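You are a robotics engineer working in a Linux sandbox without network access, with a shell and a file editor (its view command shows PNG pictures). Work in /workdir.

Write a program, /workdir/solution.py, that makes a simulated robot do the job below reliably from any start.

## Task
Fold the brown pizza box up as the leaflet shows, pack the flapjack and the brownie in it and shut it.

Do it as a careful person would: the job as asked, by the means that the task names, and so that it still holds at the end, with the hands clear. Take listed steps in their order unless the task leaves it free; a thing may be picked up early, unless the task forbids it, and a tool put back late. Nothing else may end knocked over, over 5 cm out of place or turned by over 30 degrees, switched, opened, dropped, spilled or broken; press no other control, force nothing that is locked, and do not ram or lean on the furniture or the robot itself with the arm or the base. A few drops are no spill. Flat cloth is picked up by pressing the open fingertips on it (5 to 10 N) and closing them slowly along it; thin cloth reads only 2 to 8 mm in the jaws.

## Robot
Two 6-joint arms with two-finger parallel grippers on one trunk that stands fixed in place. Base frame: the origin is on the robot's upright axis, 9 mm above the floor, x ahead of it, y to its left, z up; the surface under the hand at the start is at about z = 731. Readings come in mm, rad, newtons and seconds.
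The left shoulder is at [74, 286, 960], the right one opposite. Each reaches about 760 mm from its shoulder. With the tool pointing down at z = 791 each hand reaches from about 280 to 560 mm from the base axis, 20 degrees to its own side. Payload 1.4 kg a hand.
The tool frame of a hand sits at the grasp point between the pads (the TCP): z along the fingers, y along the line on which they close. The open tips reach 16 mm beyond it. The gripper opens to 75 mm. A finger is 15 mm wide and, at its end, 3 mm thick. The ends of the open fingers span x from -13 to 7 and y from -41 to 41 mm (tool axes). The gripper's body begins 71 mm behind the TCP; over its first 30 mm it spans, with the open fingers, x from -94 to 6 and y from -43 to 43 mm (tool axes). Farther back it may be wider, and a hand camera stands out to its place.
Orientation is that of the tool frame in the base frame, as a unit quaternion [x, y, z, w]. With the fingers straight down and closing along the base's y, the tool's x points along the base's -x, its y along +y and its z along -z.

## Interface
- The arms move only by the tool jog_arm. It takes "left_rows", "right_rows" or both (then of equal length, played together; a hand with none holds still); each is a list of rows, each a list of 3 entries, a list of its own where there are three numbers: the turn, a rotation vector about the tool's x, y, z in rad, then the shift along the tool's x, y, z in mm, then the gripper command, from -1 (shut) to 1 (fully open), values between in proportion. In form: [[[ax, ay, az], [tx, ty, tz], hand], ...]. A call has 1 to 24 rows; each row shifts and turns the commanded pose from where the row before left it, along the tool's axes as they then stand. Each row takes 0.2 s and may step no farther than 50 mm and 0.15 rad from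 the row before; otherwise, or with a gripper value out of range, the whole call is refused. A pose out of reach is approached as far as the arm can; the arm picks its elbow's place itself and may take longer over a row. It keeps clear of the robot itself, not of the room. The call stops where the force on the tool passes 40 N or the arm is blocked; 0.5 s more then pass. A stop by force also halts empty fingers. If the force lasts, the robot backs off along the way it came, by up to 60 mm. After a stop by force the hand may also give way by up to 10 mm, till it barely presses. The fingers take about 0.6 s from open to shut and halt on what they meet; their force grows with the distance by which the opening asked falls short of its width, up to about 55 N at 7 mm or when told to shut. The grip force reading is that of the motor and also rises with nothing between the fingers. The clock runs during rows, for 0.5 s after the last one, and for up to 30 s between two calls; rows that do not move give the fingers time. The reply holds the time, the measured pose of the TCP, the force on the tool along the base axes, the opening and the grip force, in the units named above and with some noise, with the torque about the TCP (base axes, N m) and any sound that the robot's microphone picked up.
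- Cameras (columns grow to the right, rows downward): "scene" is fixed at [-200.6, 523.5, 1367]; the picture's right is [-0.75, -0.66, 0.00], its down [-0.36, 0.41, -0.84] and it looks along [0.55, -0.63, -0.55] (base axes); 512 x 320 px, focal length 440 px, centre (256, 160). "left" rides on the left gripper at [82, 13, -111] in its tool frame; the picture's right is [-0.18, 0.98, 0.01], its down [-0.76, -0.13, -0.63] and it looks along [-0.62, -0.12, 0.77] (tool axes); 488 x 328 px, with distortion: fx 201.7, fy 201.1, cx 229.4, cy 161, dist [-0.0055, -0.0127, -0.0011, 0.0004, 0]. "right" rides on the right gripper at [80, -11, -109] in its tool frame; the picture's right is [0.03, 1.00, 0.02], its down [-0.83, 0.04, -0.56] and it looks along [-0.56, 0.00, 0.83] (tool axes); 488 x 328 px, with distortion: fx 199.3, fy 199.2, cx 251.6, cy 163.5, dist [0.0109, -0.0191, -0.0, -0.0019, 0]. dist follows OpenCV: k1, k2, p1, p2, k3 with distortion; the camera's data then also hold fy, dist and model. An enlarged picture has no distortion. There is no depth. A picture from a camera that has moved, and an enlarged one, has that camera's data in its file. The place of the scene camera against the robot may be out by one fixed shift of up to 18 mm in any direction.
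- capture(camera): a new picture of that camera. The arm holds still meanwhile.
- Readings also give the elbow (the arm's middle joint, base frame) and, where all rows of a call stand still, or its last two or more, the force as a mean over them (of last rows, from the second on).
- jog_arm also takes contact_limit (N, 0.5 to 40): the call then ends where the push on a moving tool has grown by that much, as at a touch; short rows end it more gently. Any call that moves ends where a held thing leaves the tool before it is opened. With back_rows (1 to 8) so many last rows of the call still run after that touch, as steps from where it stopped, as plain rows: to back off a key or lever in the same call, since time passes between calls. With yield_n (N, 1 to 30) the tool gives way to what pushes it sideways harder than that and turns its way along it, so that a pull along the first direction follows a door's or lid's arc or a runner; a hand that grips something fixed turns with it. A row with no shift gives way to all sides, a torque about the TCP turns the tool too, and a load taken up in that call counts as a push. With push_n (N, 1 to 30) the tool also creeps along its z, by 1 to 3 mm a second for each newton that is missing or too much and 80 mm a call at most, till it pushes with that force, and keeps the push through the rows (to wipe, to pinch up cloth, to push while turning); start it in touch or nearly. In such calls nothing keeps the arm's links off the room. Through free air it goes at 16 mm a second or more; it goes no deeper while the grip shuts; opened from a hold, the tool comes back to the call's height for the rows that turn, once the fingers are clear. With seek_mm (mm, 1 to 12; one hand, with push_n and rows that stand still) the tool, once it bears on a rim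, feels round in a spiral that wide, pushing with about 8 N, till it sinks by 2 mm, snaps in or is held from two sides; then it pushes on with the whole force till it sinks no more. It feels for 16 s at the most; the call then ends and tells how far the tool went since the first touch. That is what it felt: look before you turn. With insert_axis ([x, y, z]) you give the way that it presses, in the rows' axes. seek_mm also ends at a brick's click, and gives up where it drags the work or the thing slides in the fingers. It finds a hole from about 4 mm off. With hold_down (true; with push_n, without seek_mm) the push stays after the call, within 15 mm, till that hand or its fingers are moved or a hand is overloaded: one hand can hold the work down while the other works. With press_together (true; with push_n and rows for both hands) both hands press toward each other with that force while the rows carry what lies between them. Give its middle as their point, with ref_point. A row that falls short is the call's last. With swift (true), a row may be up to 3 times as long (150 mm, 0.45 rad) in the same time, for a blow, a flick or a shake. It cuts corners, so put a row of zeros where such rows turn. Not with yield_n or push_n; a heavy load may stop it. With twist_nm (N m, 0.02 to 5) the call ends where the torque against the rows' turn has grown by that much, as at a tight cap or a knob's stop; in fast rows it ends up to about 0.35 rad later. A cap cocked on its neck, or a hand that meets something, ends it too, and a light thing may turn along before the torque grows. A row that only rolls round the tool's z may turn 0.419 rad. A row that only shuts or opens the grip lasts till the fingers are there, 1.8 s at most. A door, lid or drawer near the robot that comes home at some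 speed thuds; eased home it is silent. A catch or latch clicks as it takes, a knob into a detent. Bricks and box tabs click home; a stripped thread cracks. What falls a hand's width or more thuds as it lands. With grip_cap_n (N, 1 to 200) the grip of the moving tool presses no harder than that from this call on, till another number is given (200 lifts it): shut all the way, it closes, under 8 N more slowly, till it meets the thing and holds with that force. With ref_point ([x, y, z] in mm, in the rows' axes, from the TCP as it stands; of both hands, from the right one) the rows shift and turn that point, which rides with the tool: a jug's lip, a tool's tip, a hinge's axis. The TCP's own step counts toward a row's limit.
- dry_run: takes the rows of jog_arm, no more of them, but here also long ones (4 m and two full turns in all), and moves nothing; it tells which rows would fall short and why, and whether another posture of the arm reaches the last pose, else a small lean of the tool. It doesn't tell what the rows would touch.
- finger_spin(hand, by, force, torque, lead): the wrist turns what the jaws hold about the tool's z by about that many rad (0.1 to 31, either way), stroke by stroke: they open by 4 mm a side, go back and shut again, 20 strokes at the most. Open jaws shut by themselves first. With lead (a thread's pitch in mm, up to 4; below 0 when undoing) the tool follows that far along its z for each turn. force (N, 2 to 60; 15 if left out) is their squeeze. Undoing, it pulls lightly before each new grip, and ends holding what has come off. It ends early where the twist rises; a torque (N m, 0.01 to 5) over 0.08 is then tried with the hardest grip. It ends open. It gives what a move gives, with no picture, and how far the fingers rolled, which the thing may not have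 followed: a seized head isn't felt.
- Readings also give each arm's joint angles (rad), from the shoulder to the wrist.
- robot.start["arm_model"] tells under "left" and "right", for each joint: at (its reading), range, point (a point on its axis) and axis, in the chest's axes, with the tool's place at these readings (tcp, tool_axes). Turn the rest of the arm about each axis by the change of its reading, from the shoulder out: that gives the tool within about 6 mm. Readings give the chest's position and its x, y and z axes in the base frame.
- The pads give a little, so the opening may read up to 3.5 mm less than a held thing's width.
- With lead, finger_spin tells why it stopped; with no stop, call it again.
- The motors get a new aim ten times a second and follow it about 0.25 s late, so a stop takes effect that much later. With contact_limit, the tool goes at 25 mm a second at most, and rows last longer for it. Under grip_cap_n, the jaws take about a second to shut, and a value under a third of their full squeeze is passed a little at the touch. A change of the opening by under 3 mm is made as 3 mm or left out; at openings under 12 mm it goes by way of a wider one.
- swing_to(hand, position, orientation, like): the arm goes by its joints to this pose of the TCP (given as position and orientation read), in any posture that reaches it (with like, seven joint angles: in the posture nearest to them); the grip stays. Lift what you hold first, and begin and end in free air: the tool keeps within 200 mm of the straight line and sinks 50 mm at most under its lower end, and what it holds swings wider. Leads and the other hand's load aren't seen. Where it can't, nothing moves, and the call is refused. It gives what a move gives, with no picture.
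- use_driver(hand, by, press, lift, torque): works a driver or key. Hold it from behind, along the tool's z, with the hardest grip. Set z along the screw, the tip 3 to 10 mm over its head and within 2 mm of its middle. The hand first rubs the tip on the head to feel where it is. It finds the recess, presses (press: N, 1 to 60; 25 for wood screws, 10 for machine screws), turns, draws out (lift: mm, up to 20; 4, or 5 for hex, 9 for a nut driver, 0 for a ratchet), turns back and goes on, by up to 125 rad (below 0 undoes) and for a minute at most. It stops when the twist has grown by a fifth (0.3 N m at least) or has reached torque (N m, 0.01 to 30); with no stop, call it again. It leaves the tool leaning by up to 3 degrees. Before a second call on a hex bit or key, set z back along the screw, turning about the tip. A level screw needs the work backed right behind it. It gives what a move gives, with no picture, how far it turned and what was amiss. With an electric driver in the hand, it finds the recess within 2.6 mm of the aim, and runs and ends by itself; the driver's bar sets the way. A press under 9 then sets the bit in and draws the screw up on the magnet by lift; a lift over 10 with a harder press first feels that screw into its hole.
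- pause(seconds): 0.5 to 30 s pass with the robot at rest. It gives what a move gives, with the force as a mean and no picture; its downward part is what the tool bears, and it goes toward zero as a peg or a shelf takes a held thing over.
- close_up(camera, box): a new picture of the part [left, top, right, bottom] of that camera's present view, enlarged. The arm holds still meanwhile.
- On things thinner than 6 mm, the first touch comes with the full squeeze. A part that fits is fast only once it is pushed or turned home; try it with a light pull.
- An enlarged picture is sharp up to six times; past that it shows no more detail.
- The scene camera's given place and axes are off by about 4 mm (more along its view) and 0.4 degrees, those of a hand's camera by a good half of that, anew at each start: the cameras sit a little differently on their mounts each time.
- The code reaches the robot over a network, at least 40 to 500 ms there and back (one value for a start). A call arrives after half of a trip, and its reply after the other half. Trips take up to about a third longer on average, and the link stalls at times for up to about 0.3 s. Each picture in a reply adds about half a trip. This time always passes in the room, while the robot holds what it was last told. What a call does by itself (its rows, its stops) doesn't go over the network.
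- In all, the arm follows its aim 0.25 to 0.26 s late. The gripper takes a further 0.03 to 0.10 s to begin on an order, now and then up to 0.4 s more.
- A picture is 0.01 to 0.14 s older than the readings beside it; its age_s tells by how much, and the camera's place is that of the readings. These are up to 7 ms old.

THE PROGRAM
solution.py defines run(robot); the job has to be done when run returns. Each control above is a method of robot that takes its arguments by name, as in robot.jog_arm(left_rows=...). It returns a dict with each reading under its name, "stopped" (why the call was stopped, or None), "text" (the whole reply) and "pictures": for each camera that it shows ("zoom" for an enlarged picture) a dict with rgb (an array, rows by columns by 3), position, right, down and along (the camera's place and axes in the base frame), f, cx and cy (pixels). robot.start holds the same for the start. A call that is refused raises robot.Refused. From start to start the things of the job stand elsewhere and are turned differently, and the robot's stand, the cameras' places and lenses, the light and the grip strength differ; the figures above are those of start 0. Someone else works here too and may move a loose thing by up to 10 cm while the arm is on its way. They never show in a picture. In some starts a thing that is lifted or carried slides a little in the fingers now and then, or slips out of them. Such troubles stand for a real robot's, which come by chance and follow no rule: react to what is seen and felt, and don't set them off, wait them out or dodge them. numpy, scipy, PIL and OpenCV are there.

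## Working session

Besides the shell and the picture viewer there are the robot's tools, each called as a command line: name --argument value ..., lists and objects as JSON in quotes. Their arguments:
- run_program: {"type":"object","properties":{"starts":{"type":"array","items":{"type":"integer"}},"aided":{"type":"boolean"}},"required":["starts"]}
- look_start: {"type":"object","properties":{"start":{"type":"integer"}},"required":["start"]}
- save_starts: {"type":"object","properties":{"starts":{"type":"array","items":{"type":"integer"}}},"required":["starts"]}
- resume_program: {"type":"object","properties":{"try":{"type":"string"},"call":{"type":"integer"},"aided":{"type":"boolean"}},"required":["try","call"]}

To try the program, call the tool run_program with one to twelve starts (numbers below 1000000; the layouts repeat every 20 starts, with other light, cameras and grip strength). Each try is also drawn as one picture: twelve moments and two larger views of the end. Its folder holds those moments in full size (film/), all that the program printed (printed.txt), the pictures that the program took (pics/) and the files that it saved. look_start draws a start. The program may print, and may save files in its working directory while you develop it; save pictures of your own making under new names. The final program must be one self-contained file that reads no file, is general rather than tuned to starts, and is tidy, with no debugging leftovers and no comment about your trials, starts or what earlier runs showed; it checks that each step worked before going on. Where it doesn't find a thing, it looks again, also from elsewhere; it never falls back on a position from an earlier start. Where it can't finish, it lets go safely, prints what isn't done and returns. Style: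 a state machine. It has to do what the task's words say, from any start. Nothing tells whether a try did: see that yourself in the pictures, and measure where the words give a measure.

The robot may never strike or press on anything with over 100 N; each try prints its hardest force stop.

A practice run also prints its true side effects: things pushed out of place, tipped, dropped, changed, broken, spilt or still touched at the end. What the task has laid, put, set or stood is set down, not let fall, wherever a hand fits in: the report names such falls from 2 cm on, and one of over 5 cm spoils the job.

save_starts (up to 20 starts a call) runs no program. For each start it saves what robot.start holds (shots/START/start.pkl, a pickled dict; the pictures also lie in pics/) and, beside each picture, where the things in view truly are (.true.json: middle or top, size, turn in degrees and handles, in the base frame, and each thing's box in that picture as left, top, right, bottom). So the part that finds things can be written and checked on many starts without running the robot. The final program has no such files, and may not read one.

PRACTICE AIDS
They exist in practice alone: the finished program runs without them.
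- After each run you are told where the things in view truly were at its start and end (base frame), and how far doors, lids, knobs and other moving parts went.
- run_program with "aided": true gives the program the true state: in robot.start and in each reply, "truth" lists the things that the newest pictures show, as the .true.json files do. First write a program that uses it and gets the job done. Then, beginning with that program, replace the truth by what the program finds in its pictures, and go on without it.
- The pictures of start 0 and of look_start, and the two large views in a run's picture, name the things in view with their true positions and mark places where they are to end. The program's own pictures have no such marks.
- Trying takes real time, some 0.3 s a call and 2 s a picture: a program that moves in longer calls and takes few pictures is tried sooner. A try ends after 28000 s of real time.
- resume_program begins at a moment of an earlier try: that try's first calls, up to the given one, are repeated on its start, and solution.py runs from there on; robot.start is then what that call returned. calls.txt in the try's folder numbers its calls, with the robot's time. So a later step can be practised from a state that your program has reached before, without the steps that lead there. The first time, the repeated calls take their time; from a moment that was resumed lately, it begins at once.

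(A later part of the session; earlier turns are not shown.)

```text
truly, at the end (base frame, mm): brown pizza box middle [379.0, -76.0, 742.0], turned -175.0 degrees; brown pizza box inside top [379.0, -78.0, 744.0], turned -175.0 degrees; brown pizza box right back ear middle [326.0, -169.0, 767.0], turned to 89.6 degrees (shut 90.0, open 0.0); brown pizza box back wall middle [386.0, -168.0, 767.0], turned to 87.5 degrees (shut 90.0, open 0.0); tray bake board middle [325.0, 150.0, 746.0], turned -107.0 degrees; brown pizza box lid middle [379.0, -83.0, 787.0], turned to 94.6 degrees (shut 90.0, open 0.0); box leaflet middle [643.0, -479.0, 874.0], turned -104.0 degrees; brown pizza box right lid wing middle [299.0, -87.0, 768.0], turned to 95.9 degrees (shut 90.0, open 0.0); brown pizza box right side middle [292.0, -83.0, 767.0], turned to 89.6 degrees (shut 90.0, open 0.0); brown pizza box left side middle [465.0, -69.0, 767.0], turned to 89.6 degrees (shut 90.0, open 0.0); brown pizza box wall top middle [371.0, 12.0, 791.0], turned to 80.5 degrees (shut 90.0, open 0.0); brown pizza box front wall middle [371.0, 15.0, 767.0], turned to 89.5 degrees (shut 90.0, open 0.0); brown pizza box inner wall middle [372.0, 8.0, 768.0], turned to 98.5 degrees (shut 90.0, open 0.0); brown pizza box right front ear middle [314.0, 7.0, 767.0], turned to 89.6 degrees (shut 90.0, open 0.0); yellow t-shirt middle [599.0, -87.0, 773.0], its own corners (two of the hem, then the upper outer ends) [[520.0, -89.0, 742.0], [592.0, -83.0, 742.0], [645.0, -187.0, 742.0], [547.0, -8.0, 742.0]], the middle of its top edge [682.0, -112.0, 746.0], 21% lying open
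truly, parts that move: brown pizza box inner wall turns from 90 (shut) to 0 (open) degrees: 0 at the start, 0 to 123.4 on the way, 98.5 at the end; brown pizza box wall top turns from 90 (shut) to 0 (open) degrees: -0 at the start, -0.4 to 80.9 on the way, 80.5 at the end; brown pizza box front wall turns from 90 (shut) to 0 (open) degrees: -0 at the start, -0.1 to 93.1 on the way, 89.5 at the end; brown pizza box back wall turns from 90 (shut) to 0 (open) degrees: -0 at the start, -8.7 to 90.5 on the way, 87.5 at the end; brown pizza box right front ear turns from 90 (shut) to 0 (open) degrees: -0 at the start, -9.9 to 145.8 on the way, 89.6 at the end; brown pizza box left side turns from 90 (shut) to 0 (open) degrees: 0 at the start, 0 to 136.2 on the way, 89.6 at the end; brown pizza box left back ear turns from 90 (shut) to 0 (open) degrees: 0 at the start, -3.6 to 141.7 on the way, 89.5 at the end; brown pizza box right side turns from 90 (shut) to 0 (open) degrees: 0 at the start, 0 to 139.2 on the way, 89.6 at the end
The box is folded, packed and shut.

start 31: the program ran to its end; ended at 2978 s after 1685 calls; force stops 1, the hardest at 40 N; side effects: none; picture: runs/070_start31/film.png
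truly, at the start (base frame, mm): brown pizza box middle [322.0, -188.0, 748.0], turned -179.0 degrees; flapjack middle [405.0, 179.0, 767.0], turned -80.0 degrees; brown pizza box inside top [322.0, -190.0, 750.0], turned -179.0 degrees; brownie middle [319.0, 189.0, 767.0], turned -95.0 degrees; brown pizza box right side middle [211.0, -190.0, 748.0], turned to 0.0 degrees (shut 90.0, open 0.0); brown pizza box front wall middle [319.0, -72.0, 748.0], turned to -0.0 degrees (shut 90.0, open 0.0); brown pizza box back wall middle [324.0, -304.0, 748.0], turned to -0.0 degrees (shut 90.0, open 0.0); brown pizza box right front ear middle [209.0, -73.0, 748.0], turned to -0.0 degrees (shut 90.0, open 0.0); brown pizza box right back ear middle [213.0, -305.0, 748.0], turned to 0.0 degrees (shut 90.0, open 0.0); brown pizza box wall top middle [319.0, -45.0, 748.0], turned to -0.0 degrees (shut 90.0, open 0.0); brown pizza box left side middle [432.0, -186.0, 748.0], turned to 0.0 degrees (shut 90.0, open 0.0); brown pizza box inner wall middle [318.0, -18.0, 748.0], turned to 0.0 degrees (shut 90.0, open 0.0); brown pizza box left front ear middle [430.0, -69.0, 748.0], turned to -0.0 degrees (shut 90.0, open 0.0); brown pizza box left back ear middle [434.0, -301.0, 748.0], turned to 0.0 degrees (shut 90.0, open 0.0); brown pizza box lid middle [326.0, -414.0, 748.0], turned to 0.0 degrees (shut 90.0, open 0.0); tray bake board middle [352.0, 195.0, 752.0], turned -94.0 degrees
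truly, at the end (base frame, mm): brown pizza box inside top [369.0, -44.0, 750.0], turned -172.0 degrees; tray bake board middle [352.0, 195.0, 752.0], turned -94.0 degrees; brown pizza box right back ear middle [323.0, -138.0, 772.0], turned to 89.8 degrees (shut 90.0, open 0.0); brown pizza box back wall middle [382.0, -133.0, 772.0], turned to 90.3 degrees (shut 90.0, open 0.0); brown pizza box lid middle [370.0, -47.0, 793.0], turned to 91.9 degrees (shut 90.0, open 0.0); brown pizza box wall top middle [357.0, 45.0, 797.0], turned to 80.8 degrees (shut 90.0, open 0.0); box leaflet middle [666.0, -502.0, 879.0], turned -82.0 degrees; brown pizza box right lid wing middle [292.0, -56.0, 774.0], turned to 100.8 degrees (shut 90.0, open 0.0); brown pizza box right side middle [283.0, -55.0, 772.0], turned to 89.4 degrees (shut 90.0, open 0.0); brown pizza box front wall middle [356.0, 48.0, 772.0], turned to 89.5 degrees (shut 90.0, open 0.0); brown pizza box inner wall middle [357.0, 41.0, 774.0], turned to 98.3 degrees (shut 90.0, open 0.0); brown pizza box lid flap middle [358.0, 38.0, 770.0], turned to 88.4 degrees (shut 90.0, open 0.0); brown pizza box left side middle [455.0, -30.0, 772.0], turned to 89.4 degrees (shut 90.0, open 0.0)
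truly, parts that move: brown pizza box right side turns from 90 (shut) to 0 (open) degrees: 0 at the start, 0 to 141.5 on the way, 89.4 at the end; brown pizza box front wall turns from 90 (shut) to 0 (open) degrees: -0 at the start, -0.8 to 93.5 on the way, 89.5 at the end; brown pizza box back wall turns from 90 (shut) to 0 (open) degrees: -0 at the start, -6.4 to 90.5 on the way, 90.3 at the end; brown pizza box right front ear turns from 90 (shut) to 0 (open) degrees: -0 at the start, -14.5 to 142.1 on the way, 89.6 at the end; brown pizza box right back ear turns from 90 (shut) to 0 (open) degrees: 0 at the start, -14.5 to 153 on the way, 89.8 at the end; brown pizza box wall top turns from 90 (shut) to 0 (open) degrees: -0 at the start, -0 to 81.2 on the way, 80.8 at the end; brown pizza box left side turns from 90 (shut) to 0 (open) degrees: 0 at the start, 0 to 134.9 on the way, 89.4 at the end; brown pizza box inner wall turns from 90 (shut) to 0 (open) degrees: 0 at the start, -0.9 to 120.8 on the way, 98.3 at the end
While trying to fold up the sides: a move was cut short: stopped in row 9 (right hand): the force on the tool passed its limit at 40 N (the readings are from after the stop); the commanded pose is now the measured one
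While trying to fold in the ears: a hand would come too near to the robot
While trying to pack the flapjack and the brownie: the fingers have missed the bar
The box is folded, packed and shut.

start 34: the program ran to its end; ended at 2238 s after 1703 calls; force stops 0; side effects: none; picture: runs/070_start34/film.png
truly, at the start (base frame, mm): brown pizza box middle [366.0, -238.0, 748.0], turned 168.0 degrees; flapjack middle [440.0, 160.0, 768.0], turned 121.0 degrees; brown pizza box inside top [366.0, -240.0, 750.0], turned 168.0 degrees; brownie middle [362.0, 132.0, 768.0], turned 105.0 degrees; brown pizza box right side middle [258.0, -215.0, 748.0], turned to 0.0 degrees (shut 90.0, open 0.0); brown pizza box front wall middle [391.0, -125.0, 748.0], turned to -0.0 degrees (shut 90.0, open 0.0); brown pizza box right front ear middle [284.0, -100.0, 748.0], turned to -0.0 degrees (shut 90.0, open 0.0); brown pizza box wall top middle [397.0, -98.0, 748.0], turned to 0.0 degrees (shut 90.0, open 0.0); brown pizza box back wall middle [342.0, -351.0, 748.0], turned to -0.0 degrees (shut 90.0, open 0.0); brown pizza box left side middle [474.0, -262.0, 748.0], turned to 0.0 degrees (shut 90.0, open 0.0); brown pizza box inner wall middle [403.0, -72.0, 748.0], turned to 0.0 degrees (shut 90.0, open 0.0); brown pizza box right back ear middle [234.0, -327.0, 748.0], turned to 0.0 degrees (shut 90.0, open 0.0); brown pizza box left front ear middle [500.0, -147.0, 748.0], turned to -0.0 degrees (shut 90.0, open 0.0); brown pizza box left back ear middle [450.0, -375.0, 748.0], turned to 0.0 degrees (shut 90.0, open 0.0); brown pizza box lid middle [318.0, -459.0, 748.0], turned to 0.0 degrees (shut 90.0, open 0.0); brown pizza box right lid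 wing middle [219.0, -441.0, 748.0], turned to 0.0 degrees (shut 90.0, open 0.0)
truly, at the end (base frame, mm): brown pizza box inside top [371.0, -72.0, 750.0], turned -176.0 degrees; brown pizza box back wall middle [377.0, -162.0, 773.0], turned to 87.6 degrees (shut 90.0, open 0.0); tray bake board middle [395.0, 143.0, 752.0], turned -84.0 degrees; brown pizza box lid middle [371.0, -77.0, 793.0], turned to 94.6 degrees (shut 90.0, open 0.0); brown pizza box right lid wing middle [292.0, -79.0, 774.0], turned to 96.8 degrees (shut 90.0, open 0.0); brown pizza box right side middle [284.0, -75.0, 773.0], turned to 89.6 degrees (shut 90.0, open 0.0); box leaflet middle [641.0, -531.0, 880.0], turned -87.0 degrees; brown pizza box left side middle [457.0, -64.0, 773.0], turned to 91.0 degrees (shut 90.0, open 0.0); brown pizza box wall top middle [365.0, 19.0, 797.0], turned to 81.1 degrees (shut 90.0, open 0.0); brown pizza box front wall middle [365.0, 22.0, 773.0], turned to 89.5 degrees (shut 90.0, open 0.0); brown pizza box inner wall middle [366.0, 15.0, 774.0], turned to 98.0 degrees (shut 90.0, open 0.0); yellow t-shirt middle [620.0, -143.0, 778.0], its own corners (two of the hem, then the upper outer ends) [[541.0, -139.0, 748.0], [613.0, -139.0, 748.0], [657.0, -247.0, 748.0], [574.0, -61.0, 748.0]], the middle of its top edge [700.0, -176.0, 752.0], 21% lying open
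truly, parts that move: brown pizza box right side turns from 90 (shut) to 0 (open) degrees: 0 at the start, 0 to 143.8 on the way, 89.6 at the end; brown pizza box front wall turns from 90 (shut) to 0 (open) degrees: -0 at the start, -0.7 to 91 on the way, 89.5 at the end; brown pizza box right front ear turns from 90 (shut) to 0 (open) degrees: -0 at the start, -21.7 to 144.6 on the way, 89.6 at the end; brown pizza box wall top turns from 90 (shut) to 0 (open) degrees: 0 at the start, 0 to 81.8 on the way, 81.1 at the end; brown pizza box back wall turns from 90 (shut) to 0 (open) degrees: -0 at the start, -6.7 to 90.5 on the way, 87.6 at the end; brown pizza box left side turns from 90 (shut) to 0 (open) degrees: 0 at the start, 0 to 136.6 on the way, 91 at the end; brown pizza box inner wall turns from 90 (shut) to 0 (open) degrees: 0 at the start, 0 to 125 on the way, 98 at the end; brown pizza box right back ear turns from 90 (shut) to 0 (open) degrees: 0 at the start, -21.6 to 152.1 on the way, 89.6 at the end
The box is folded, packed and shut.

start 37: the program ran to its end; ended at 2557 s after 1559 calls; force stops 0; side effects: none; picture: runs/070_start37/film.png
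truly, at the start (base frame, mm): brown pizza box middle [380.0, -137.0, 739.0], turned 162.0 degrees; flapjack middle [319.0, 177.0, 757.0], turned 92.0 degrees; brown pizza box inside top [379.0, -138.0, 740.0], turned 162.0 degrees; brownie middle [400.0, 180.0, 757.0], turned -80.0 degrees; brown pizza box back wall middle [344.0, -247.0, 738.0], turned to 0.0 degrees (shut 90.0, open 0.0); brown pizza box right side middle [274.0, -103.0, 739.0], turned to -0.0 degrees (shut 90.0, open 0.0); tray bake board middle [358.0, 192.0, 742.0], turned -106.0 degrees; brown pizza box right back ear middle [239.0, -213.0, 739.0], turned to 0.5 degrees (shut 90.0, open 0.0); brown pizza box left side middle [485.0, -171.0, 739.0], turned to 0.0 degrees (shut 90.0, open 0.0); brown pizza box left back ear middle [449.0, -280.0, 738.0], turned to 0.0 degrees (shut 90.0, open 0.0); brown pizza box front wall middle [415.0, -27.0, 739.0], turned to -0.1 degrees (shut 90.0, open 0.0); brown pizza box right front ear middle [310.0, 9.0, 739.0], turned to -0.0 degrees (shut 90.0, open 0.0); brown pizza box wall top middle [424.0, 0.0, 739.0], turned to -0.0 degrees (shut 90.0, open 0.0); brown pizza box lid middle [310.0, -352.0, 738.0], turned to 0.0 degrees (shut 90.0, open 0.0); brown pizza box left front ear middle [521.0, -59.0, 740.0], turned to 2.2 degrees (shut 90.0, open 0.0); brown pizza box inner wall middle [432.0, 25.0, 739.0], turned to -0.0 degrees (shut 90.0, open 0.0)
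truly, at the end (base frame, mm): brown pizza box inside top [374.0, -79.0, 740.0], turned -177.0 degrees; tray bake board middle [358.0, 192.0, 742.0], turned -106.0 degrees; brown pizza box back wall middle [379.0, -169.0, 763.0], turned to 90.0 degrees (shut 90.0, open 0.0); brown pizza box lid middle [374.0, -82.0, 783.0], turned to 92.2 degrees (shut 90.0, open 0.0); brown pizza box right lid wing middle [294.0, -84.0, 764.0], turned to 96.0 degrees (shut 90.0, open 0.0); brown pizza box right side middle [287.0, -82.0, 763.0], turned to 89.4 degrees (shut 90.0, open 0.0); brown pizza box left side middle [460.0, -72.0, 763.0], turned to 89.4 degrees (shut 90.0, open 0.0); brown pizza box wall top middle [368.0, 11.0, 787.0], turned to 80.7 degrees (shut 90.0, open 0.0); box leaflet middle [716.0, -470.0, 870.0], turned -88.0 degrees; brown pizza box front wall middle [368.0, 14.0, 763.0], turned to 89.5 degrees (shut 90.0, open 0.0); brown pizza box inner wall middle [369.0, 7.0, 764.0], turned to 98.3 degrees (shut 90.0, open 0.0)
truly, parts that move: brown pizza box back wall turns from 90 (shut) to 0 (open) degrees: 0 at the start, -4.2 to 90.5 on the way, 90 at the end; brown pizza box right side turns from 90 (shut) to 0 (open) degrees: -0 at the start, -0 to 139.6 on the way, 89.4 at the end; brown pizza box right back ear turns from 90 (shut) to 0 (open) degrees: 0.5 at the start, -10.6 to 144 on the way, 89.6 at the end; brown pizza box left side turns from 90 (shut) to 0 (open) degrees: 0 at the start, 0 to 138.1 on the way, 89.4 at the end; brown pizza box left back ear turns from 90 (shut) to 0 (open) degrees: 0 at the start, -7.4 to 142.4 on the way, 89.6 at the end; brown pizza box front wall turns from 90 (shut) to 0 (open) degrees: -0.1 at the start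, -0.1 to 92.2 on the way, 89.5 at the end; brown pizza box right front ear turns from 90 (shut) to 0 (open) degrees: -0 at the start, -10.6 to 144.2 on the way, 89.6 at the end; brown pizza box wall top turns from 90 (shut) to 0 (open) degrees: -0 at the start, -0.4 to 81.6 on the way, 80.7 at the end
The box is folded, packed and shut.

start 38: the program ran to its end; ended at 689 s after 355 calls; force stops 0; side effects: none; picture: runs/070_start38/film.png
truly, at the start (base frame, mm): brown pizza box middle [278.0, -179.0, 736.0], turned 163.0 degrees; flapjack middle [317.0, 106.0, 754.0], turned 102.0 degrees; brown pizza box inside top [278.0, -181.0, 737.0], turned 163.0 degrees; brownie middle [402.0, 126.0, 754.0], turned -57.0 degrees; tray bake board middle [354.0, 131.0, 739.0], turned -82.0 degrees; brown pizza box inner wall middle [328.0, -16.0, 736.0], turned to 0.0 degrees (shut 90.0, open 0.0); brown pizza box wall top middle [320.0, -42.0, 736.0], turned to -0.0 degrees (shut 90.0, open 0.0); brown pizza box left side middle [384.0, -211.0, 736.0], turned to 0.0 degrees (shut 90.0, open 0.0); brown pizza box front wall middle [312.0, -68.0, 736.0], turned to -0.0 degrees (shut 90.0, open 0.0); brown pizza box left back ear middle [350.0, -322.0, 736.0], turned to 0.0 degrees (shut 90.0, open 0.0); brown pizza box right front ear middle [207.0, -35.0, 736.0], turned to -0.0 degrees (shut 90.0, open 0.0); brown pizza box back wall middle [244.0, -290.0, 736.0], turned to -0.0 degrees (shut 90.0, open 0.0); brown pizza box left front ear middle [418.0, -99.0, 736.0], turned to -0.0 degrees (shut 90.0, open 0.0); brown pizza box right side middle [172.0, -147.0, 736.0], turned to 0.0 degrees (shut 90.0, open 0.0); brown pizza box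 right back ear middle [139.0, -257.0, 736.0], turned to 0.0 degrees (shut 90.0, open 0.0); brown pizza box left lid wing middle [308.0, -428.0, 736.0], turned to 0.0 degrees (shut 90.0, open 0.0)
truly, at the end (base frame, mm): brown pizza box middle [351.0, -183.0, 736.0], turned 168.0 degrees; flapjack middle [317.0, 106.0, 754.0], turned 102.0 degrees; brown pizza box inside top [351.0, -185.0, 737.0], turned 168.0 degrees; brownie middle [402.0, 126.0, 754.0], turned -57.0 degrees; brown pizza box left side middle [439.0, -202.0, 760.0], turned to 82.7 degrees (shut 90.0, open 0.0); brown pizza box right side middle [244.0, -161.0, 741.0], turned to 13.0 degrees (shut 90.0, open 0.0); brown pizza box back wall middle [328.0, -297.0, 736.0], turned to 0.0 degrees (shut 90.0, open 0.0); brown pizza box front wall middle [375.0, -70.0, 736.0], turned to 0.0 degrees (shut 90.0, open 0.0); brown pizza box left back ear middle [416.0, -315.0, 759.0], turned to -1.0 degrees (shut 90.0, open 0.0); brown pizza box left front ear middle [463.0, -87.0, 759.0], turned to -1.0 degrees (shut 90.0, open 0.0); brown pizza box wall top middle [381.0, -43.0, 736.0], turned to -0.0 degrees (shut 90.0, open 0.0); brown pizza box right back ear middle [220.0, -274.0, 741.0], turned to 0.0 degrees (shut 90.0, open 0.0); brown pizza box right front ear middle [268.0, -46.0, 741.0], turned to 0.0 degrees (shut 90.0, open 0.0); brown pizza box inner wall middle [386.0, -17.0, 736.0], turned to -0.0 degrees (shut 90.0, open 0.0); brown pizza box lid middle [305.0, -405.0, 736.0], turned to -0.0 degrees (shut 90.0, open 0.0); brown pizza box right lid wing middle [206.0, -388.0, 736.0], turned to 0.0 degrees (shut 90.0, open 0.0)
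truly, parts that move: brown pizza box inner wall turns from 90 (shut) to 0 (open) degrees: 0 at the start, 0 to 0 on the way, -0 at the end; brown pizza box wall top turns from 90 (shut) to 0 (open) degrees: -0 at the start, -0 to -0 on the way, -0 at the end; brown pizza box left side turns from 90 (shut) to 0 (open) degrees: 0 at the start, 0 to 139 on the way, 82.7 at the end; brown pizza box front wall turns from 90 (shut) to 0 (open) degrees: -0 at the start, -0 to 0.1 on the way, 0 at the end; brown pizza box left back ear turns from 90 (shut) to 0 (open) degrees: 0 at the start, -9.3 to 0 on the way, -1 at the end; brown pizza box right front ear turns from 90 (shut) to 0 (open) degrees: -0 at the start, -0 to 0.1 on the way, 0 at the end; brown pizza box back wall turns from 90 (shut) to 0 (open) degrees: -0 at the start, -0 to 0.1 on the way, 0 at the end; brown pizza box left front ear turns from 90 (shut) to 0 (open) degrees: -0 at the start, -9.3 to -0 on the way, -1 at the end
While trying to fold up the sides: the hands have no room to work
While trying to fold up the sides: the hands have no room to work
While trying to fold up the sides: the hands have no room to work
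While trying to fold up the sides: the hands have no room to work
While trying to fold up the sides: the hands have no room to work
While trying to fold up the sides: the hands have no room to work
While trying to fold up the sides: the hands have no room to work
While trying to fold up the sides: the hands have no room to work
While trying to fold up the sides: the hands have no room to work

start 40: the program ran to its end; ended at 2543 s after 1439 calls; force stops 1, the hardest at 40 N; side effects: none; picture: runs/070_start40/film.png
truly, at the start (base frame, mm): brown pizza box middle [324.0, -229.0, 733.0], turned 166.0 degrees; flapjack middle [310.0, 154.0, 752.0], turned 110.0 degrees; brown pizza box inside top [324.0, -231.0, 734.0], turned 166.0 degrees; brownie middle [377.0, 212.0, 752.0], turned -80.0 degrees; brown pizza box right side middle [217.0, -203.0, 733.0], turned to 0.0 degrees (shut 90.0, open 0.0); brown pizza box right front ear middle [245.0, -89.0, 733.0], turned to -0.0 degrees (shut 90.0, open 0.0); brown pizza box front wall middle [352.0, -117.0, 733.0], turned to -0.0 degrees (shut 90.0, open 0.0); brown pizza box wall top middle [359.0, -90.0, 733.0], turned to -0.0 degrees (shut 90.0, open 0.0); brown pizza box right back ear middle [190.0, -315.0, 733.0], turned to 0.0 degrees (shut 90.0, open 0.0); brown pizza box back wall middle [297.0, -342.0, 733.0], turned to -0.0 degrees (shut 90.0, open 0.0); brown pizza box inner wall middle [365.0, -64.0, 733.0], turned to 0.0 degrees (shut 90.0, open 0.0); brown pizza box left side middle [432.0, -256.0, 733.0], turned to 0.0 degrees (shut 90.0, open 0.0); tray bake board middle [329.0, 182.0, 737.0], turned -68.0 degrees; brown pizza box left front ear middle [460.0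, -142.0, 733.0], turned to -0.0 degrees (shut 90.0, open 0.0); brown pizza box left back ear middle [404.0, -368.0, 733.0], turned to 0.0 degrees (shut 90.0, open 0.0); brown pizza box lid middle [270.0, -449.0, 733.0], turned to 0.0 degrees (shut 90.0, open 0.0)
truly, at the end (base frame, mm): brown pizza box inside top [382.0, -36.0, 734.0], turned -175.0 degrees; tray bake board middle [329.0, 182.0, 737.0], turned -68.0 degrees; box leaflet middle [592.0, -484.0, 864.0], turned -96.0 degrees; brown pizza box right back ear middle [329.0, -127.0, 757.0], turned to 89.6 degrees (shut 90.0, open 0.0); brown pizza box back wall middle [389.0, -126.0, 757.0], turned to 89.8 degrees (shut 90.0, open 0.0); brown pizza box wall top middle [375.0, 54.0, 781.0], turned to 81.4 degrees (shut 90.0, open 0.0); brown pizza box front wall middle [375.0, 57.0, 757.0], turned to 89.5 degrees (shut 90.0, open 0.0); brown pizza box lid middle [382.0, -40.0, 777.0], turned to 92.4 degrees (shut 90.0, open 0.0); brown pizza box inner wall middle [375.0, 50.0, 758.0], turned to 97.7 degrees (shut 90.0, open 0.0); brown pizza box lid flap middle [375.0, 46.0, 754.0], turned to 87.8 degrees (shut 90.0, open 0.0); brown pizza box right lid wing middle [304.0, -43.0, 759.0], turned to 101.1 degrees (shut 90.0, open 0.0); brown pizza box right side middle [295.0, -41.0, 757.0], turned to 89.4 degrees (shut 90.0, open 0.0); yellow t-shirt middle [589.0, -100.0, 763.0], its own corners (two of the hem, then the upper outer ends) [[510.0, -98.0, 733.0], [582.0, -95.0, 733.0], [630.0, -202.0, 732.0], [541.0, -19.0, 732.0]], the middle of its top edge [671.0, -129.0, 736.0], 21% lying open; brown pizza box left side middle [468.0, -28.0, 757.0], turned to 89.7 degrees (shut 90.0, open 0.0)
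truly, parts that move: brown pizza box right side turns from 90 (shut) to 0 (open) degrees: 0 at the start, 0 to 138 on the way, 89.4 at the end; brown pizza box right front ear turns from 90 (shut) to 0 (open) degrees: -0 at the start, -7.2 to 144.5 on the way, 89.6 at the end; brown pizza box front wall turns from 90 (shut) to 0 (open) degrees: -0 at the start, -0.4 to 93.3 on the way, 89.5 at the end; brown pizza box wall top turns from 90 (shut) to 0 (open) degrees: -0 at the start, -0 to 81.7 on the way, 81.4 at the end; brown pizza box right back ear turns from 90 (shut) to 0 (open) degrees: 0 at the start, -7.2 to 143.5 on the way, 89.6 at the end; brown pizza box back wall turns from 90 (shut) to 0 (open) degrees: -0 at the start, -0.1 to 90.5 on the way, 89.8 at the end; brown pizza box inner wall turns from 90 (shut) to 0 (open) degrees: 0 at the start, 0 to 120.3 on the way, 97.7 at the end; brown pizza box left side turns from 90 (shut) to 0 (open) degrees: 0 at the start, 0 to 136.6 on the way, 89.7 at the end
While trying to fold up the sides: a move was cut short: stopped in row 8 (right hand): the force on the tool passed its limit at 40 N (the readings are from after the stop); the commanded pose is now the measured one
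While trying to fold up the lid's wings and flap: the hands have no room to work
The box is folded, packed and shut.

start 43: the program ran to its end; ended at 2919 s after 2128 calls; force stops 0; side effects: none; picture: runs/070_start43/film.png
truly, at the start (base frame, mm): brown pizza box middle [306.0, -192.0, 751.0], turned 169.0 degrees; flapjack middle [302.0, 97.0, 769.0], turned 99.0 degrees; brown pizza box inside top [305.0, -193.0, 752.0], turned 169.0 degrees; brownie middle [388.0, 106.0, 769.0], turned -59.0 degrees; tray bake board middle [341.0, 110.0, 754.0], turned -95.0 degrees; brown pizza box left side middle [414.0, -213.0, 751.0], turned to 0.0 degrees (shut 90.0, open 0.0); brown pizza box front wall middle [328.0, -78.0, 751.0], turned to -0.0 degrees (shut 90.0, open 0.0); brown pizza box back wall middle [283.0, -305.0, 751.0], turned to -0.0 degrees (shut 90.0, open 0.0); brown pizza box left front ear middle [437.0, -98.0, 751.0], turned to -0.0 degrees (shut 90.0, open 0.0); brown pizza box inner wall middle [339.0, -25.0, 751.0], turned to 0.0 degrees (shut 90.0, open 0.0); brown pizza box left back ear middle [391.0, -326.0, 751.0], turned to 0.0 degrees (shut 90.0, open 0.0); brown pizza box wall top middle [334.0, -51.0, 751.0], turned to -0.0 degrees (shut 90.0, open 0.0); brown pizza box right side middle [197.0, -170.0, 751.0], turned to 0.0 degrees (shut 90.0, open 0.0); brown pizza box right front ear middle [220.0, -55.0, 751.0], turned to -0.0 degrees (shut 90.0, open 0.0); brown pizza box right back ear middle [175.0, -283.0, 751.0], turned to 0.0 degrees (shut 90.0, open 0.0); brown pizza box lid middle [261.0, -413.0, 751.0], turned to 0.0 degrees (shut 90.0, open 0.0)
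truly, at the end (base frame, mm): brown pizza box middle [356.0, -71.0, 751.0], turned 178.0 degrees; brown pizza box inside top [356.0, -73.0, 752.0], turned 178.0 degrees; brown pizza box back wall middle [354.0, -164.0, 775.0], turned to 87.5 degrees (shut 90.0, open 0.0); brown pizza box right back ear middle [294.0, -158.0, 775.0], turned to 89.5 degrees (shut 90.0, open 0.0); brown pizza box lid middle [356.0, -78.0, 795.0], turned to 94.6 degrees (shut 90.0, open 0.0); tray bake board middle [341.0, 113.0, 754.0], turned -93.0 degrees; box leaflet middle [623.0, -535.0, 882.0], turned -108.0 degrees; brown pizza box right lid wing middle [277.0, -74.0, 777.0], turned to 100.0 degrees (shut 90.0, open 0.0); brown pizza box right side middle [270.0, -69.0, 775.0], turned to 89.6 degrees (shut 90.0, open 0.0); brown pizza box left side middle [443.0, -74.0, 775.0], turned to 89.6 degrees (shut 90.0, open 0.0); brown pizza box wall top middle [359.0, 17.0, 799.0], turned to 86.3 degrees (shut 90.0, open 0.0); yellow t-shirt middle [596.0, -137.0, 781.0], its own corners (two of the hem, then the upper outer ends) [[517.0, -132.0, 751.0], [589.0, -132.0, 751.0], [633.0, -241.0, 750.0], [551.0, -54.0, 750.0]], the middle of its top edge [676.0, -169.0, 754.0], 21% lying open; brown pizza box front wall middle [359.0, 20.0, 775.0], turned to 89.4 degrees (shut 90.0, open 0.0); brown pizza box right front ear middle [301.0, 19.0, 775.0], turned to 89.6 degrees (shut 90.0, open 0.0); brown pizza box inner wall middle [359.0, 13.0, 776.0], turned to 92.9 degrees (shut 90.0, open 0.0)
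truly, parts that move: brown pizza box left side turns from 90 (shut) to 0 (open) degrees: 0 at the start, 0 to 136.9 on the way, 89.6 at the end; brown pizza box front wall turns from 90 (shut) to 0 (open) degrees: -0 at the start, -1.4 to 92.9 on the way, 89.4 at the end; brown pizza box back wall turns from 90 (shut) to 0 (open) degrees: -0 at the start, -7.1 to 90.5 on the way, 87.5 at the end; brown pizza box left front ear turns from 90 (shut) to 0 (open) degrees: -0 at the start, -4.9 to 144.2 on the way, 89.6 at the end; brown pizza box inner wall turns from 90 (shut) to 0 (open) degrees: 0 at the start, -0.1 to 122.6 on the way, 92.9 at the end; brown pizza box left back ear turns from 90 (shut) to 0 (open) degrees: 0 at the start, -4.9 to 142.5 on the way, 89.5 at the end; brown pizza box wall top turns from 90 (shut) to 0 (open) degrees: -0 at the start, -2.7 to 89.7 on the way, 86.3 at the end; brown pizza box right side turns from 90 (shut) to 0 (open) degrees: 0 at the start, 0 to 138.3 on the way, 89.6 at the end
The box is folded, packed and shut.

start 45: the program ran to its end; ended at 2299 s after 1654 calls; force stops 0; side effects: none; picture: runs/070_start45/film.png
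truly, at the start (base frame, mm): brown pizza box middle [394.0, -174.0, 748.0], turned -169.0 degrees; flapjack middle [276.0, 184.0, 767.0], turned 91.0 degrees; brown pizza box inside top [394.0, -176.0, 750.0], turned -169.0 degrees; brownie middle [376.0, 166.0, 767.0], turned 90.0 degrees; brown pizza box right side middle [285.0, -195.0, 748.0], turned to 0.0 degrees (shut 90.0, open 0.0); brown pizza box front wall middle [373.0, -61.0, 748.0], turned to -0.0 degrees (shut 90.0, open 0.0); brown pizza box back wall middle [415.0, -288.0, 748.0], turned to -0.0 degrees (shut 90.0, open 0.0); brown pizza box right front ear middle [264.0, -79.0, 748.0], turned to -0.0 degrees (shut 90.0, open 0.0); tray bake board middle [326.0, 164.0, 752.0], turned -94.0 degrees; brown pizza box right back ear middle [306.0, -308.0, 748.0], turned to 0.0 degrees (shut 90.0, open 0.0); brown pizza box wall top middle [368.0, -34.0, 748.0], turned to -0.0 degrees (shut 90.0, open 0.0); brown pizza box left side middle [503.0, -154.0, 748.0], turned to 0.0 degrees (shut 90.0, open 0.0); brown pizza box inner wall middle [363.0, -7.0, 748.0], turned to 0.0 degrees (shut 90.0, open 0.0); brown pizza box left front ear middle [481.0, -39.0, 748.0], turned to -0.0 degrees (shut 90.0, open 0.0); brown pizza box left back ear middle [523.0, -268.0, 748.0], turned to 0.0 degrees (shut 90.0, open 0.0); brown pizza box lid middle [435.0, -397.0, 748.0], turned to 0.0 degrees (shut 90.0, open 0.0)
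truly, at the end (base frame, mm): brown pizza box middle [372.0, -66.0, 748.0], turned -175.0 degrees; brown pizza box inside top [372.0, -68.0, 750.0], turned -175.0 degrees; brown pizza box right back ear middle [319.0, -159.0, 773.0], turned to 89.6 degrees (shut 90.0, open 0.0); brown pizza box back wall middle [379.0, -159.0, 773.0], turned to 87.5 degrees (shut 90.0, open 0.0); tray bake board middle [326.0, 164.0, 752.0], turned -94.0 degrees; brown pizza box lid middle [372.0, -73.0, 793.0], turned to 94.6 degrees (shut 90.0, open 0.0); box leaflet middle [663.0, -456.0, 880.0], turned -89.0 degrees; brown pizza box right lid wing middle [293.0, -77.0, 774.0], turned to 96.7 degrees (shut 90.0, open 0.0); brown pizza box right side middle [285.0, -73.0, 773.0], turned to 89.6 degrees (shut 90.0, open 0.0); brown pizza box left lid wing middle [451.0, -64.0, 774.0], turned to 97.6 degrees (shut 90.0, open 0.0); brown pizza box wall top middle [365.0, 22.0, 797.0], turned to 81.2 degrees (shut 90.0, open 0.0); brown pizza box left side middle [457.0, -59.0, 773.0], turned to 91.5 degrees (shut 90.0, open 0.0); brown pizza box front wall middle [364.0, 25.0, 773.0], turned to 89.5 degrees (shut 90.0, open 0.0); brown pizza box inner wall middle [365.0, 18.0, 774.0], turned to 97.9 degrees (shut 90.0, open 0.0); brown pizza box right front ear middle [307.0, 17.0, 773.0], turned to 89.6 degrees (shut 90.0, open 0.0)
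truly, parts that move: brown pizza box right side turns from 90 (shut) to 0 (open) degrees: 0 at the start, 0 to 144.6 on the way, 89.6 at the end; brown pizza box front wall turns from 90 (shut) to 0 (open) degrees: -0 at the start, -0.9 to 91.1 on the way, 89.5 at the end; brown pizza box back wall turns from 90 (shut) to 0 (open) degrees: -0 at the start, -0.4 to 90.5 on the way, 87.5 at the end; brown pizza box right front ear turns from 90 (shut) to 0 (open) degrees: -0 at the start, -23.8 to 144.1 on the way, 89.6 at the end; brown pizza box right back ear turns from 90 (shut) to 0 (open) degrees: 0 at the start, -23.8 to 143.1 on the way, 89.6 at the end; brown pizza box wall top turns from 90 (shut) to 0 (open) degrees: -0 at the start, -0 to 81.5 on the way, 81.2 at the end; brown pizza box left side turns from 90 (shut) to 0 (open) degrees: 0 at the start, 0 to 135.8 on the way, 91.5 at the end; brown pizza box inner wall turns from 90 (shut) to 0 (open) degrees: 0 at the start, 0 to 125.7 on the way, 97.9 at the end
The box is folded, packed and shut.

start 49: the program ran to its end; ended at 3487 s after 2192 calls; force stops 0; side effects: none; picture: runs/070_start49/film.png
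truly, at the start (base frame, mm): brown pizza box middle [367.0, -165.0, 742.0], turned 173.0 degrees; flapjack middle [423.0, 169.0, 761.0], turned 75.0 degrees; brown pizza box inside top [367.0, -167.0, 744.0], turned 173.0 degrees; brownie middle [338.0, 215.0, 761.0], turned -106.0 degrees; brown pizza box right side middle [257.0, -151.0, 742.0], turned to 0.0 degrees (shut 90.0, open 0.0); brown pizza box back wall middle [353.0, -280.0, 742.0], turned to -0.0 degrees (shut 90.0, open 0.0); brown pizza box left side middle [477.0, -179.0, 742.0], turned to 0.0 degrees (shut 90.0, open 0.0); brown pizza box front wall middle [382.0, -50.0, 742.0], turned to -0.0 degrees (shut 90.0, open 0.0); brown pizza box right back ear middle [243.0, -265.0, 742.0], turned to 0.0 degrees (shut 90.0, open 0.0); brown pizza box wall top middle [385.0, -23.0, 742.0], turned to -0.0 degrees (shut 90.0, open 0.0); brown pizza box left back ear middle [462.0, -293.0, 742.0], turned to 0.0 degrees (shut 90.0, open 0.0); brown pizza box right front ear middle [272.0, -35.0, 742.0], turned to -0.0 degrees (shut 90.0, open 0.0); brown pizza box left front ear middle [492.0, -62.0, 742.0], turned to -0.0 degrees (shut 90.0, open 0.0); brown pizza box inner wall middle [388.0, 4.0, 742.0], turned to 0.0 degrees (shut 90.0, open 0.0); brown pizza box lid middle [339.0, -389.0, 742.0], turned to 0.0 degrees (shut 90.0, open 0.0); brown pizza box right lid wing middle [239.0, -380.0, 742.0], turned to 0.0 degrees (shut 90.0, open 0.0)
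truly, at the end (base frame, mm): brown pizza box middle [331.0, -49.0, 742.0], turned 179.0 degrees; flapjack middle [423.0, 169.0, 761.0], turned 75.0 degrees; brown pizza box inside top [331.0, -50.0, 744.0], turned 179.0 degrees; brownie middle [338.0, 215.0, 761.0], turned -106.0 degrees; tray bake board middle [384.0, 174.0, 746.0], turned -115.0 degrees; brown pizza box lid flap middle [326.0, -275.0, 928.0], turned to 58.5 degrees (shut 90.0, open 0.0); brown pizza box wall top middle [333.0, 40.0, 791.0], turned to 81.5 degrees (shut 90.0, open 0.0); brown pizza box front wall middle [333.0, 43.0, 767.0], turned to 89.5 degrees (shut 90.0, open 0.0); brown pizza box inner wall middle [333.0, 36.0, 768.0], turned to 97.5 degrees (shut 90.0, open 0.0); brown pizza box left front ear middle [391.0, 39.0, 767.0], turned to 89.6 degrees (shut 90.0, open 0.0); brown pizza box lid middle [327.0, -231.0, 840.0], turned to 17.4 degrees (shut 90.0, open 0.0); brown pizza box left lid wing middle [407.0, -220.0, 854.0], turned to 98.8 degrees (shut 90.0, open 0.0); brown pizza box right lid wing middle [249.0, -216.0, 854.0], turned to 100.3 degrees (shut 90.0, open 0.0); brown pizza box right side middle [244.0, -47.0, 767.0], turned to 88.8 degrees (shut 90.0, open 0.0); brown pizza box left side middle [418.0, -50.0, 767.0], turned to 89.1 degrees (shut 90.0, open 0.0); brown pizza box back wall middle [329.0, -160.0, 757.0], turned to 35.9 degrees (shut 90.0, open 0.0)
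truly, parts that move: brown pizza box right side turns from 90 (shut) to 0 (open) degrees: 0 at the start, 0 to 141.6 on the way, 88.8 at the end; brown pizza box back wall turns from 90 (shut) to 0 (open) degrees: -0 at the start, -6.3 to 88.6 on the way, 35.9 at the end; brown pizza box left side turns from 90 (shut) to 0 (open) degrees: 0 at the start, 0 to 136.7 on the way, 89.1 at the end; brown pizza box front wall turns from 90 (shut) to 0 (open) degrees: -0 at the start, -0.6 to 91.1 on the way, 89.5 at the end; brown pizza box right back ear turns from 90 (shut) to 0 (open) degrees: 0 at the start, -14.8 to 148.2 on the way, 84.7 at the end; brown pizza box wall top turns from 90 (shut) to 0 (open) degrees: -0 at the start, -0 to 81.7 on the way, 81.5 at the end; brown pizza box left back ear turns from 90 (shut) to 0 (open) degrees: 0 at the start, -4.5 to 142.4 on the way, 84.3 at the end; brown pizza box right front ear turns from 90 (shut) to 0 (open) degrees: -0 at the start, -14.8 to 143.4 on the way, 89.6 at the end
While trying to pack the flapjack and the brownie: one bar is not to be seen
While trying to pack the flapjack and the brownie: one bar is not to be seen
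While trying to pack the flapjack and the brownie: one bar is not to be seen
While trying to pack the flapjack and the brownie: one bar is not to be seen
While trying to pack the flapjack and the brownie: one bar is not to be seen
While trying to pack the flapjack and the brownie: one bar is not to be seen
While trying to pack the flapjack and the brownie: one bar is not to be seen
While trying to pack the flapjack and the brownie: one bar is not to be seen
While trying to pack the flapjack and the brownie: one bar is not to be seen
While trying to pack the flapjack and the brownie: one bar is not to be seen
While trying to pack the flapjack and the brownie: one bar is not to be seen
While trying to pack the flapjack and the brownie: one bar is not to be seen

start 52: the program ran to its end; ended at 2370 s after 1608 calls; force stops 2, the hardest at 40 N; side effects: none; picture: runs/070_start52/film.png
truly, at the start (base frame, mm): brown pizza box middle [305.0, -173.0, 737.0], turned -164.0 degrees; flapjack middle [314.0, 243.0, 756.0], turned 129.0 degrees; brown pizza box inside top [305.0, -174.0, 738.0], turned -164.0 degrees; brownie middle [237.0, 198.0, 756.0], turned 112.0 degrees; tray bake board middle [274.0, 238.0, 741.0], turned -54.0 degrees; brown pizza box front wall middle [272.0, -62.0, 737.0], turned to -0.0 degrees (shut 90.0, open 0.0); brown pizza box wall top middle [265.0, -35.0, 737.0], turned to -0.0 degrees (shut 90.0, open 0.0); brown pizza box left side middle [411.0, -142.0, 737.0], turned to 0.0 degrees (shut 90.0, open 0.0); brown pizza box left front ear middle [378.0, -29.0, 737.0], turned to -0.0 degrees (shut 90.0, open 0.0); brown pizza box inner wall middle [257.0, -9.0, 737.0], turned to 0.0 degrees (shut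 90.0, open 0.0); brown pizza box right side middle [199.0, -204.0, 737.0], turned to 0.0 degrees (shut 90.0, open 0.0); brown pizza box right front ear middle [166.0, -91.0, 737.0], turned to -0.0 degrees (shut 90.0, open 0.0); brown pizza box back wall middle [337.0, -284.0, 737.0], turned to -0.0 degrees (shut 90.0, open 0.0); brown pizza box left back ear middle [443.0, -253.0, 737.0], turned to 0.0 degrees (shut 90.0, open 0.0); brown pizza box right back ear middle [231.0, -314.0, 737.0], turned to 0.0 degrees (shut 90.0, open 0.0); brown pizza box lid middle [368.0, -390.0, 737.0], turned to 0.0 degrees (shut 90.0, open 0.0)
truly, at the end (base frame, mm): brown pizza box middle [345.0, -46.0, 737.0], turned -175.0 degrees; brown pizza box inside top [345.0, -48.0, 738.0], turned -175.0 degrees; tray bake board middle [274.0, 238.0, 741.0], turned -54.0 degrees; brown pizza box back wall middle [353.0, -139.0, 761.0], turned to 87.5 degrees (shut 90.0, open 0.0); brown pizza box right back ear middle [293.0, -139.0, 761.0], turned to 89.6 degrees (shut 90.0, open 0.0); box leaflet middle [677.0, -414.0, 868.0], turned -81.0 degrees; brown pizza box lid middle [346.0, -54.0, 782.0], turned to 94.6 degrees (shut 90.0, open 0.0); brown pizza box wall top middle [338.0, 42.0, 786.0], turned to 82.4 degrees (shut 90.0, open 0.0); brown pizza box right lid wing middle [266.0, -57.0, 763.0], turned to 96.6 degrees (shut 90.0, open 0.0); brown pizza box front wall middle [338.0, 45.0, 761.0], turned to 89.5 degrees (shut 90.0, open 0.0); brown pizza box right side middle [259.0, -53.0, 761.0], turned to 89.6 degrees (shut 90.0, open 0.0); brown pizza box inner wall middle [338.0, 38.0, 762.0], turned to 96.7 degrees (shut 90.0, open 0.0); brown pizza box right front ear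 middle [281.0, 37.0, 761.0], turned to 89.6 degrees (shut 90.0, open 0.0); brown pizza box left side middle [431.0, -40.0, 761.0], turned to 91.6 degrees (shut 90.0, open 0.0)
truly, parts that move: brown pizza box front wall turns from 90 (shut) to 0 (open) degrees: -0 at the start, -0.1 to 91.2 on the way, 89.5 at the end; brown pizza box wall top turns from 90 (shut) to 0 (open) degrees: -0 at the start, -0.1 to 82.9 on the way, 82.4 at the end; brown pizza box left side turns from 90 (shut) to 0 (open) degrees: 0 at the start, 0 to 134.4 on the way, 91.6 at the end; brown pizza box left front ear turns from 90 (shut) to 0 (open) degrees: -0 at the start, -0.6 to 145.4 on the way, 89.6 at the end; brown pizza box inner wall turns from 90 (shut) to 0 (open) degrees: 0 at the start, -0.1 to 124 on the way, 96.7 at the end; brown pizza box right side turns from 90 (shut) to 0 (open) degrees: 0 at the start, 0 to 135.5 on the way, 89.6 at the end; brown pizza box right front ear turns from 90 (shut) to 0 (open) degrees: -0 at the start, -2.6 to 142.7 on the way, 89.6 at the end; brown pizza box back wall turns from 90 (shut) to 0 (open) degrees: -0 at the start, -0.1 to 90.5 on the way, 87.5 at the end
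While trying to fold up the sides: a move was cut short: stopped in row 8 (right hand): the force on the tool passed its limit at 40 N (the readings are from after the stop); the commanded pose is now the measured one
While trying to fold up the front wall: a move was cut short: stopped in row 12 (right hand): the force on the tool passed its limit at 40 N (the readings are from after the stop); the commanded pose is now the measured one
While trying to pack the flapjack and the brownie: one bar is not to be seen
The box is folded, packed and shut.
```

```bash
cd /workdir; grep -v "follow\|look" runs/070_start38/debug.txt | cut -c1-200 | head -44; echo; grep -A14 "== pack 1 " runs/070_start49/debug.txt | cut -c1-170
```

```text
[0] == survey 1 t=0
[15] lens right [0.5 1.5 0.6]
[45] lens left [ 0.7  0.4 -2.6]
[72] leaflet 544.0 -292.0 -20 0.23
[78] == sides 1 t=124
[78] ! choose  [('side+', 0, 0, -1, 0)] 0.0
[111] pry side+ 0.63 0/68/11/2 0.10 1.04 0/66/0/-6 | 0/52/10/-1 0.34 7/51/8/4 13/51/15/4 20/51/13/4 38/44/12/1 rest 11
[117] seen [ 274. -177.  -17.] side+ 13(11)
[117] == sides 2 t=178
[117] ! choose  (('side+', -55, 0, 1, 12), ((-45, 60), 65, 30, 1)) 1.0
[154] bent side+ 138
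[170] seen [ 271. -177.  -18.] side+ 84(83)
[170] == sides 3 t=295
[170] ! place pry_up [ 271. -177.  -18.] [ 340. -200.  -16.] 2.8 13
[170] ! choose  [('side+', 0, 0, -1, -2)] 0.0
[203] seen [ 335. -199.  -16.] side+ 85(83)
[203] == sides 4 t=336
[203] ! place pry_up [ 335. -199.  -16.] [ 350. -180.  -12.] 0.7 7
[203] ! choose  [('side+', 0, 0, 1, -2)] 0.0
[230] seen [ 349. -181.  -12.] side+ 84(83)
[230] == sides 5 t=368
[230] ! choose  [('side-', 25, 20, 1, 0)] 2.1
[267] pry side- 0.69 -0/66/9/2 0.41 0.86 -0/64/0/-4 | 0/50/9/-0 0.38 7/50/8/4 13/49/14/4 20/49/12/5 39/44/15/4 rest 13
[275] seen [ 347. -180.  -12.] side- 14(13)
[275] == sides 6 t=429
[275] ! place bend_over [ 347. -180.  -12.] None 14.0 31
[275] ! choose  None 17.0
[275] ! TROUBLE the hands have no room to work ['sides', '<genexpr>', 'stands', 'work', 'bend_over', 'take_stand', 'choose_both', 'settle']
[275] == sides 7 t=429
[275] ! reset left [ -2. -29. -14.  10.  17.  -9.]
[276] ! reset right [ -8. -10.   8.  -9. -13. -11.]
[285] seen [ 346. -181.  -12.] 
[285] ! place bend_over [ 346. -181.  -12.] None 14.0 31
[285] ! choose  None 17.0
[285] ! TROUBLE the hands have no room to work ['sides', '<genexpr>', 'stands', 'work', 'bend_over', 'take_stand', 'choose_both', 'settle']
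[285] == sides 8 t=462
[285] ! reset left [  5. -22.   1. -13.  10.  14.]
[286] ! reset right [  4. -19.  14. -13.  12.  10.]
[295] seen [ 346. -181.  -12.] 
[295] ! place bend_over [ 346. -181.  -12.] None 14.0 31
[295] ! choose  None 17.0
[295] ! TROUBLE the hands have no room to work ['sides', '<genexpr>', 'stands', 'work', 'bend_over', 'take_stand', 'choose_both', 'settle']
[295] == sides 9 t=494
[295] ! reset left [ -3. -20.  -2.  -3. -12.   2.]

[1356] == pack 1 t=2043
[1369] bar [341.9 214.3] 0.26 brownie [-2.4  4.   0.7  1. ]
[1372] bar [424.3 165.1] 0.41 flapjack [2.5 2.1 0.6 0.3]
[1375] bar [423.3 165.9] 0.79 flapjack [2.  0.9 0.2 0.4]
[1381] bar [342.  214.4] 0.29 brownie [-2.5  4.1  0.7  1. ]
[1398] bar [340.6 211.4] 0.3 brownie [0.8 3.5 0.5 1.2]
[1404] bar [340.6 211.6] 0.29 brownie [0.5 3.5 0.5 1.4]
[1407] bar [559.7 -85.2] 0.34 flapjack [272.5 -92.9   7.2 -61.5]
[1412] bar [555.1 -36.8] 0.32 flapjack [167.8 176.9   7.3  -0.6]
[1412] ! TROUBLE one bar is not to be seen ['pack', 'find_bars']
[1412] == pack 2 t=2151
[1413] ! reset left [ -1. -24. -53.  42.  -9.   7.]
[1414] ! reset left [ 1. -2. -0.  2. -0. -0.]
[1415] ! reset right [  3. -32.  14.  19.  10.   7.]
[1425] look r 111/0.44 0.29 d 5.1 12.0 [362. -59.   4.] [-31.  11.  -5.]
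```

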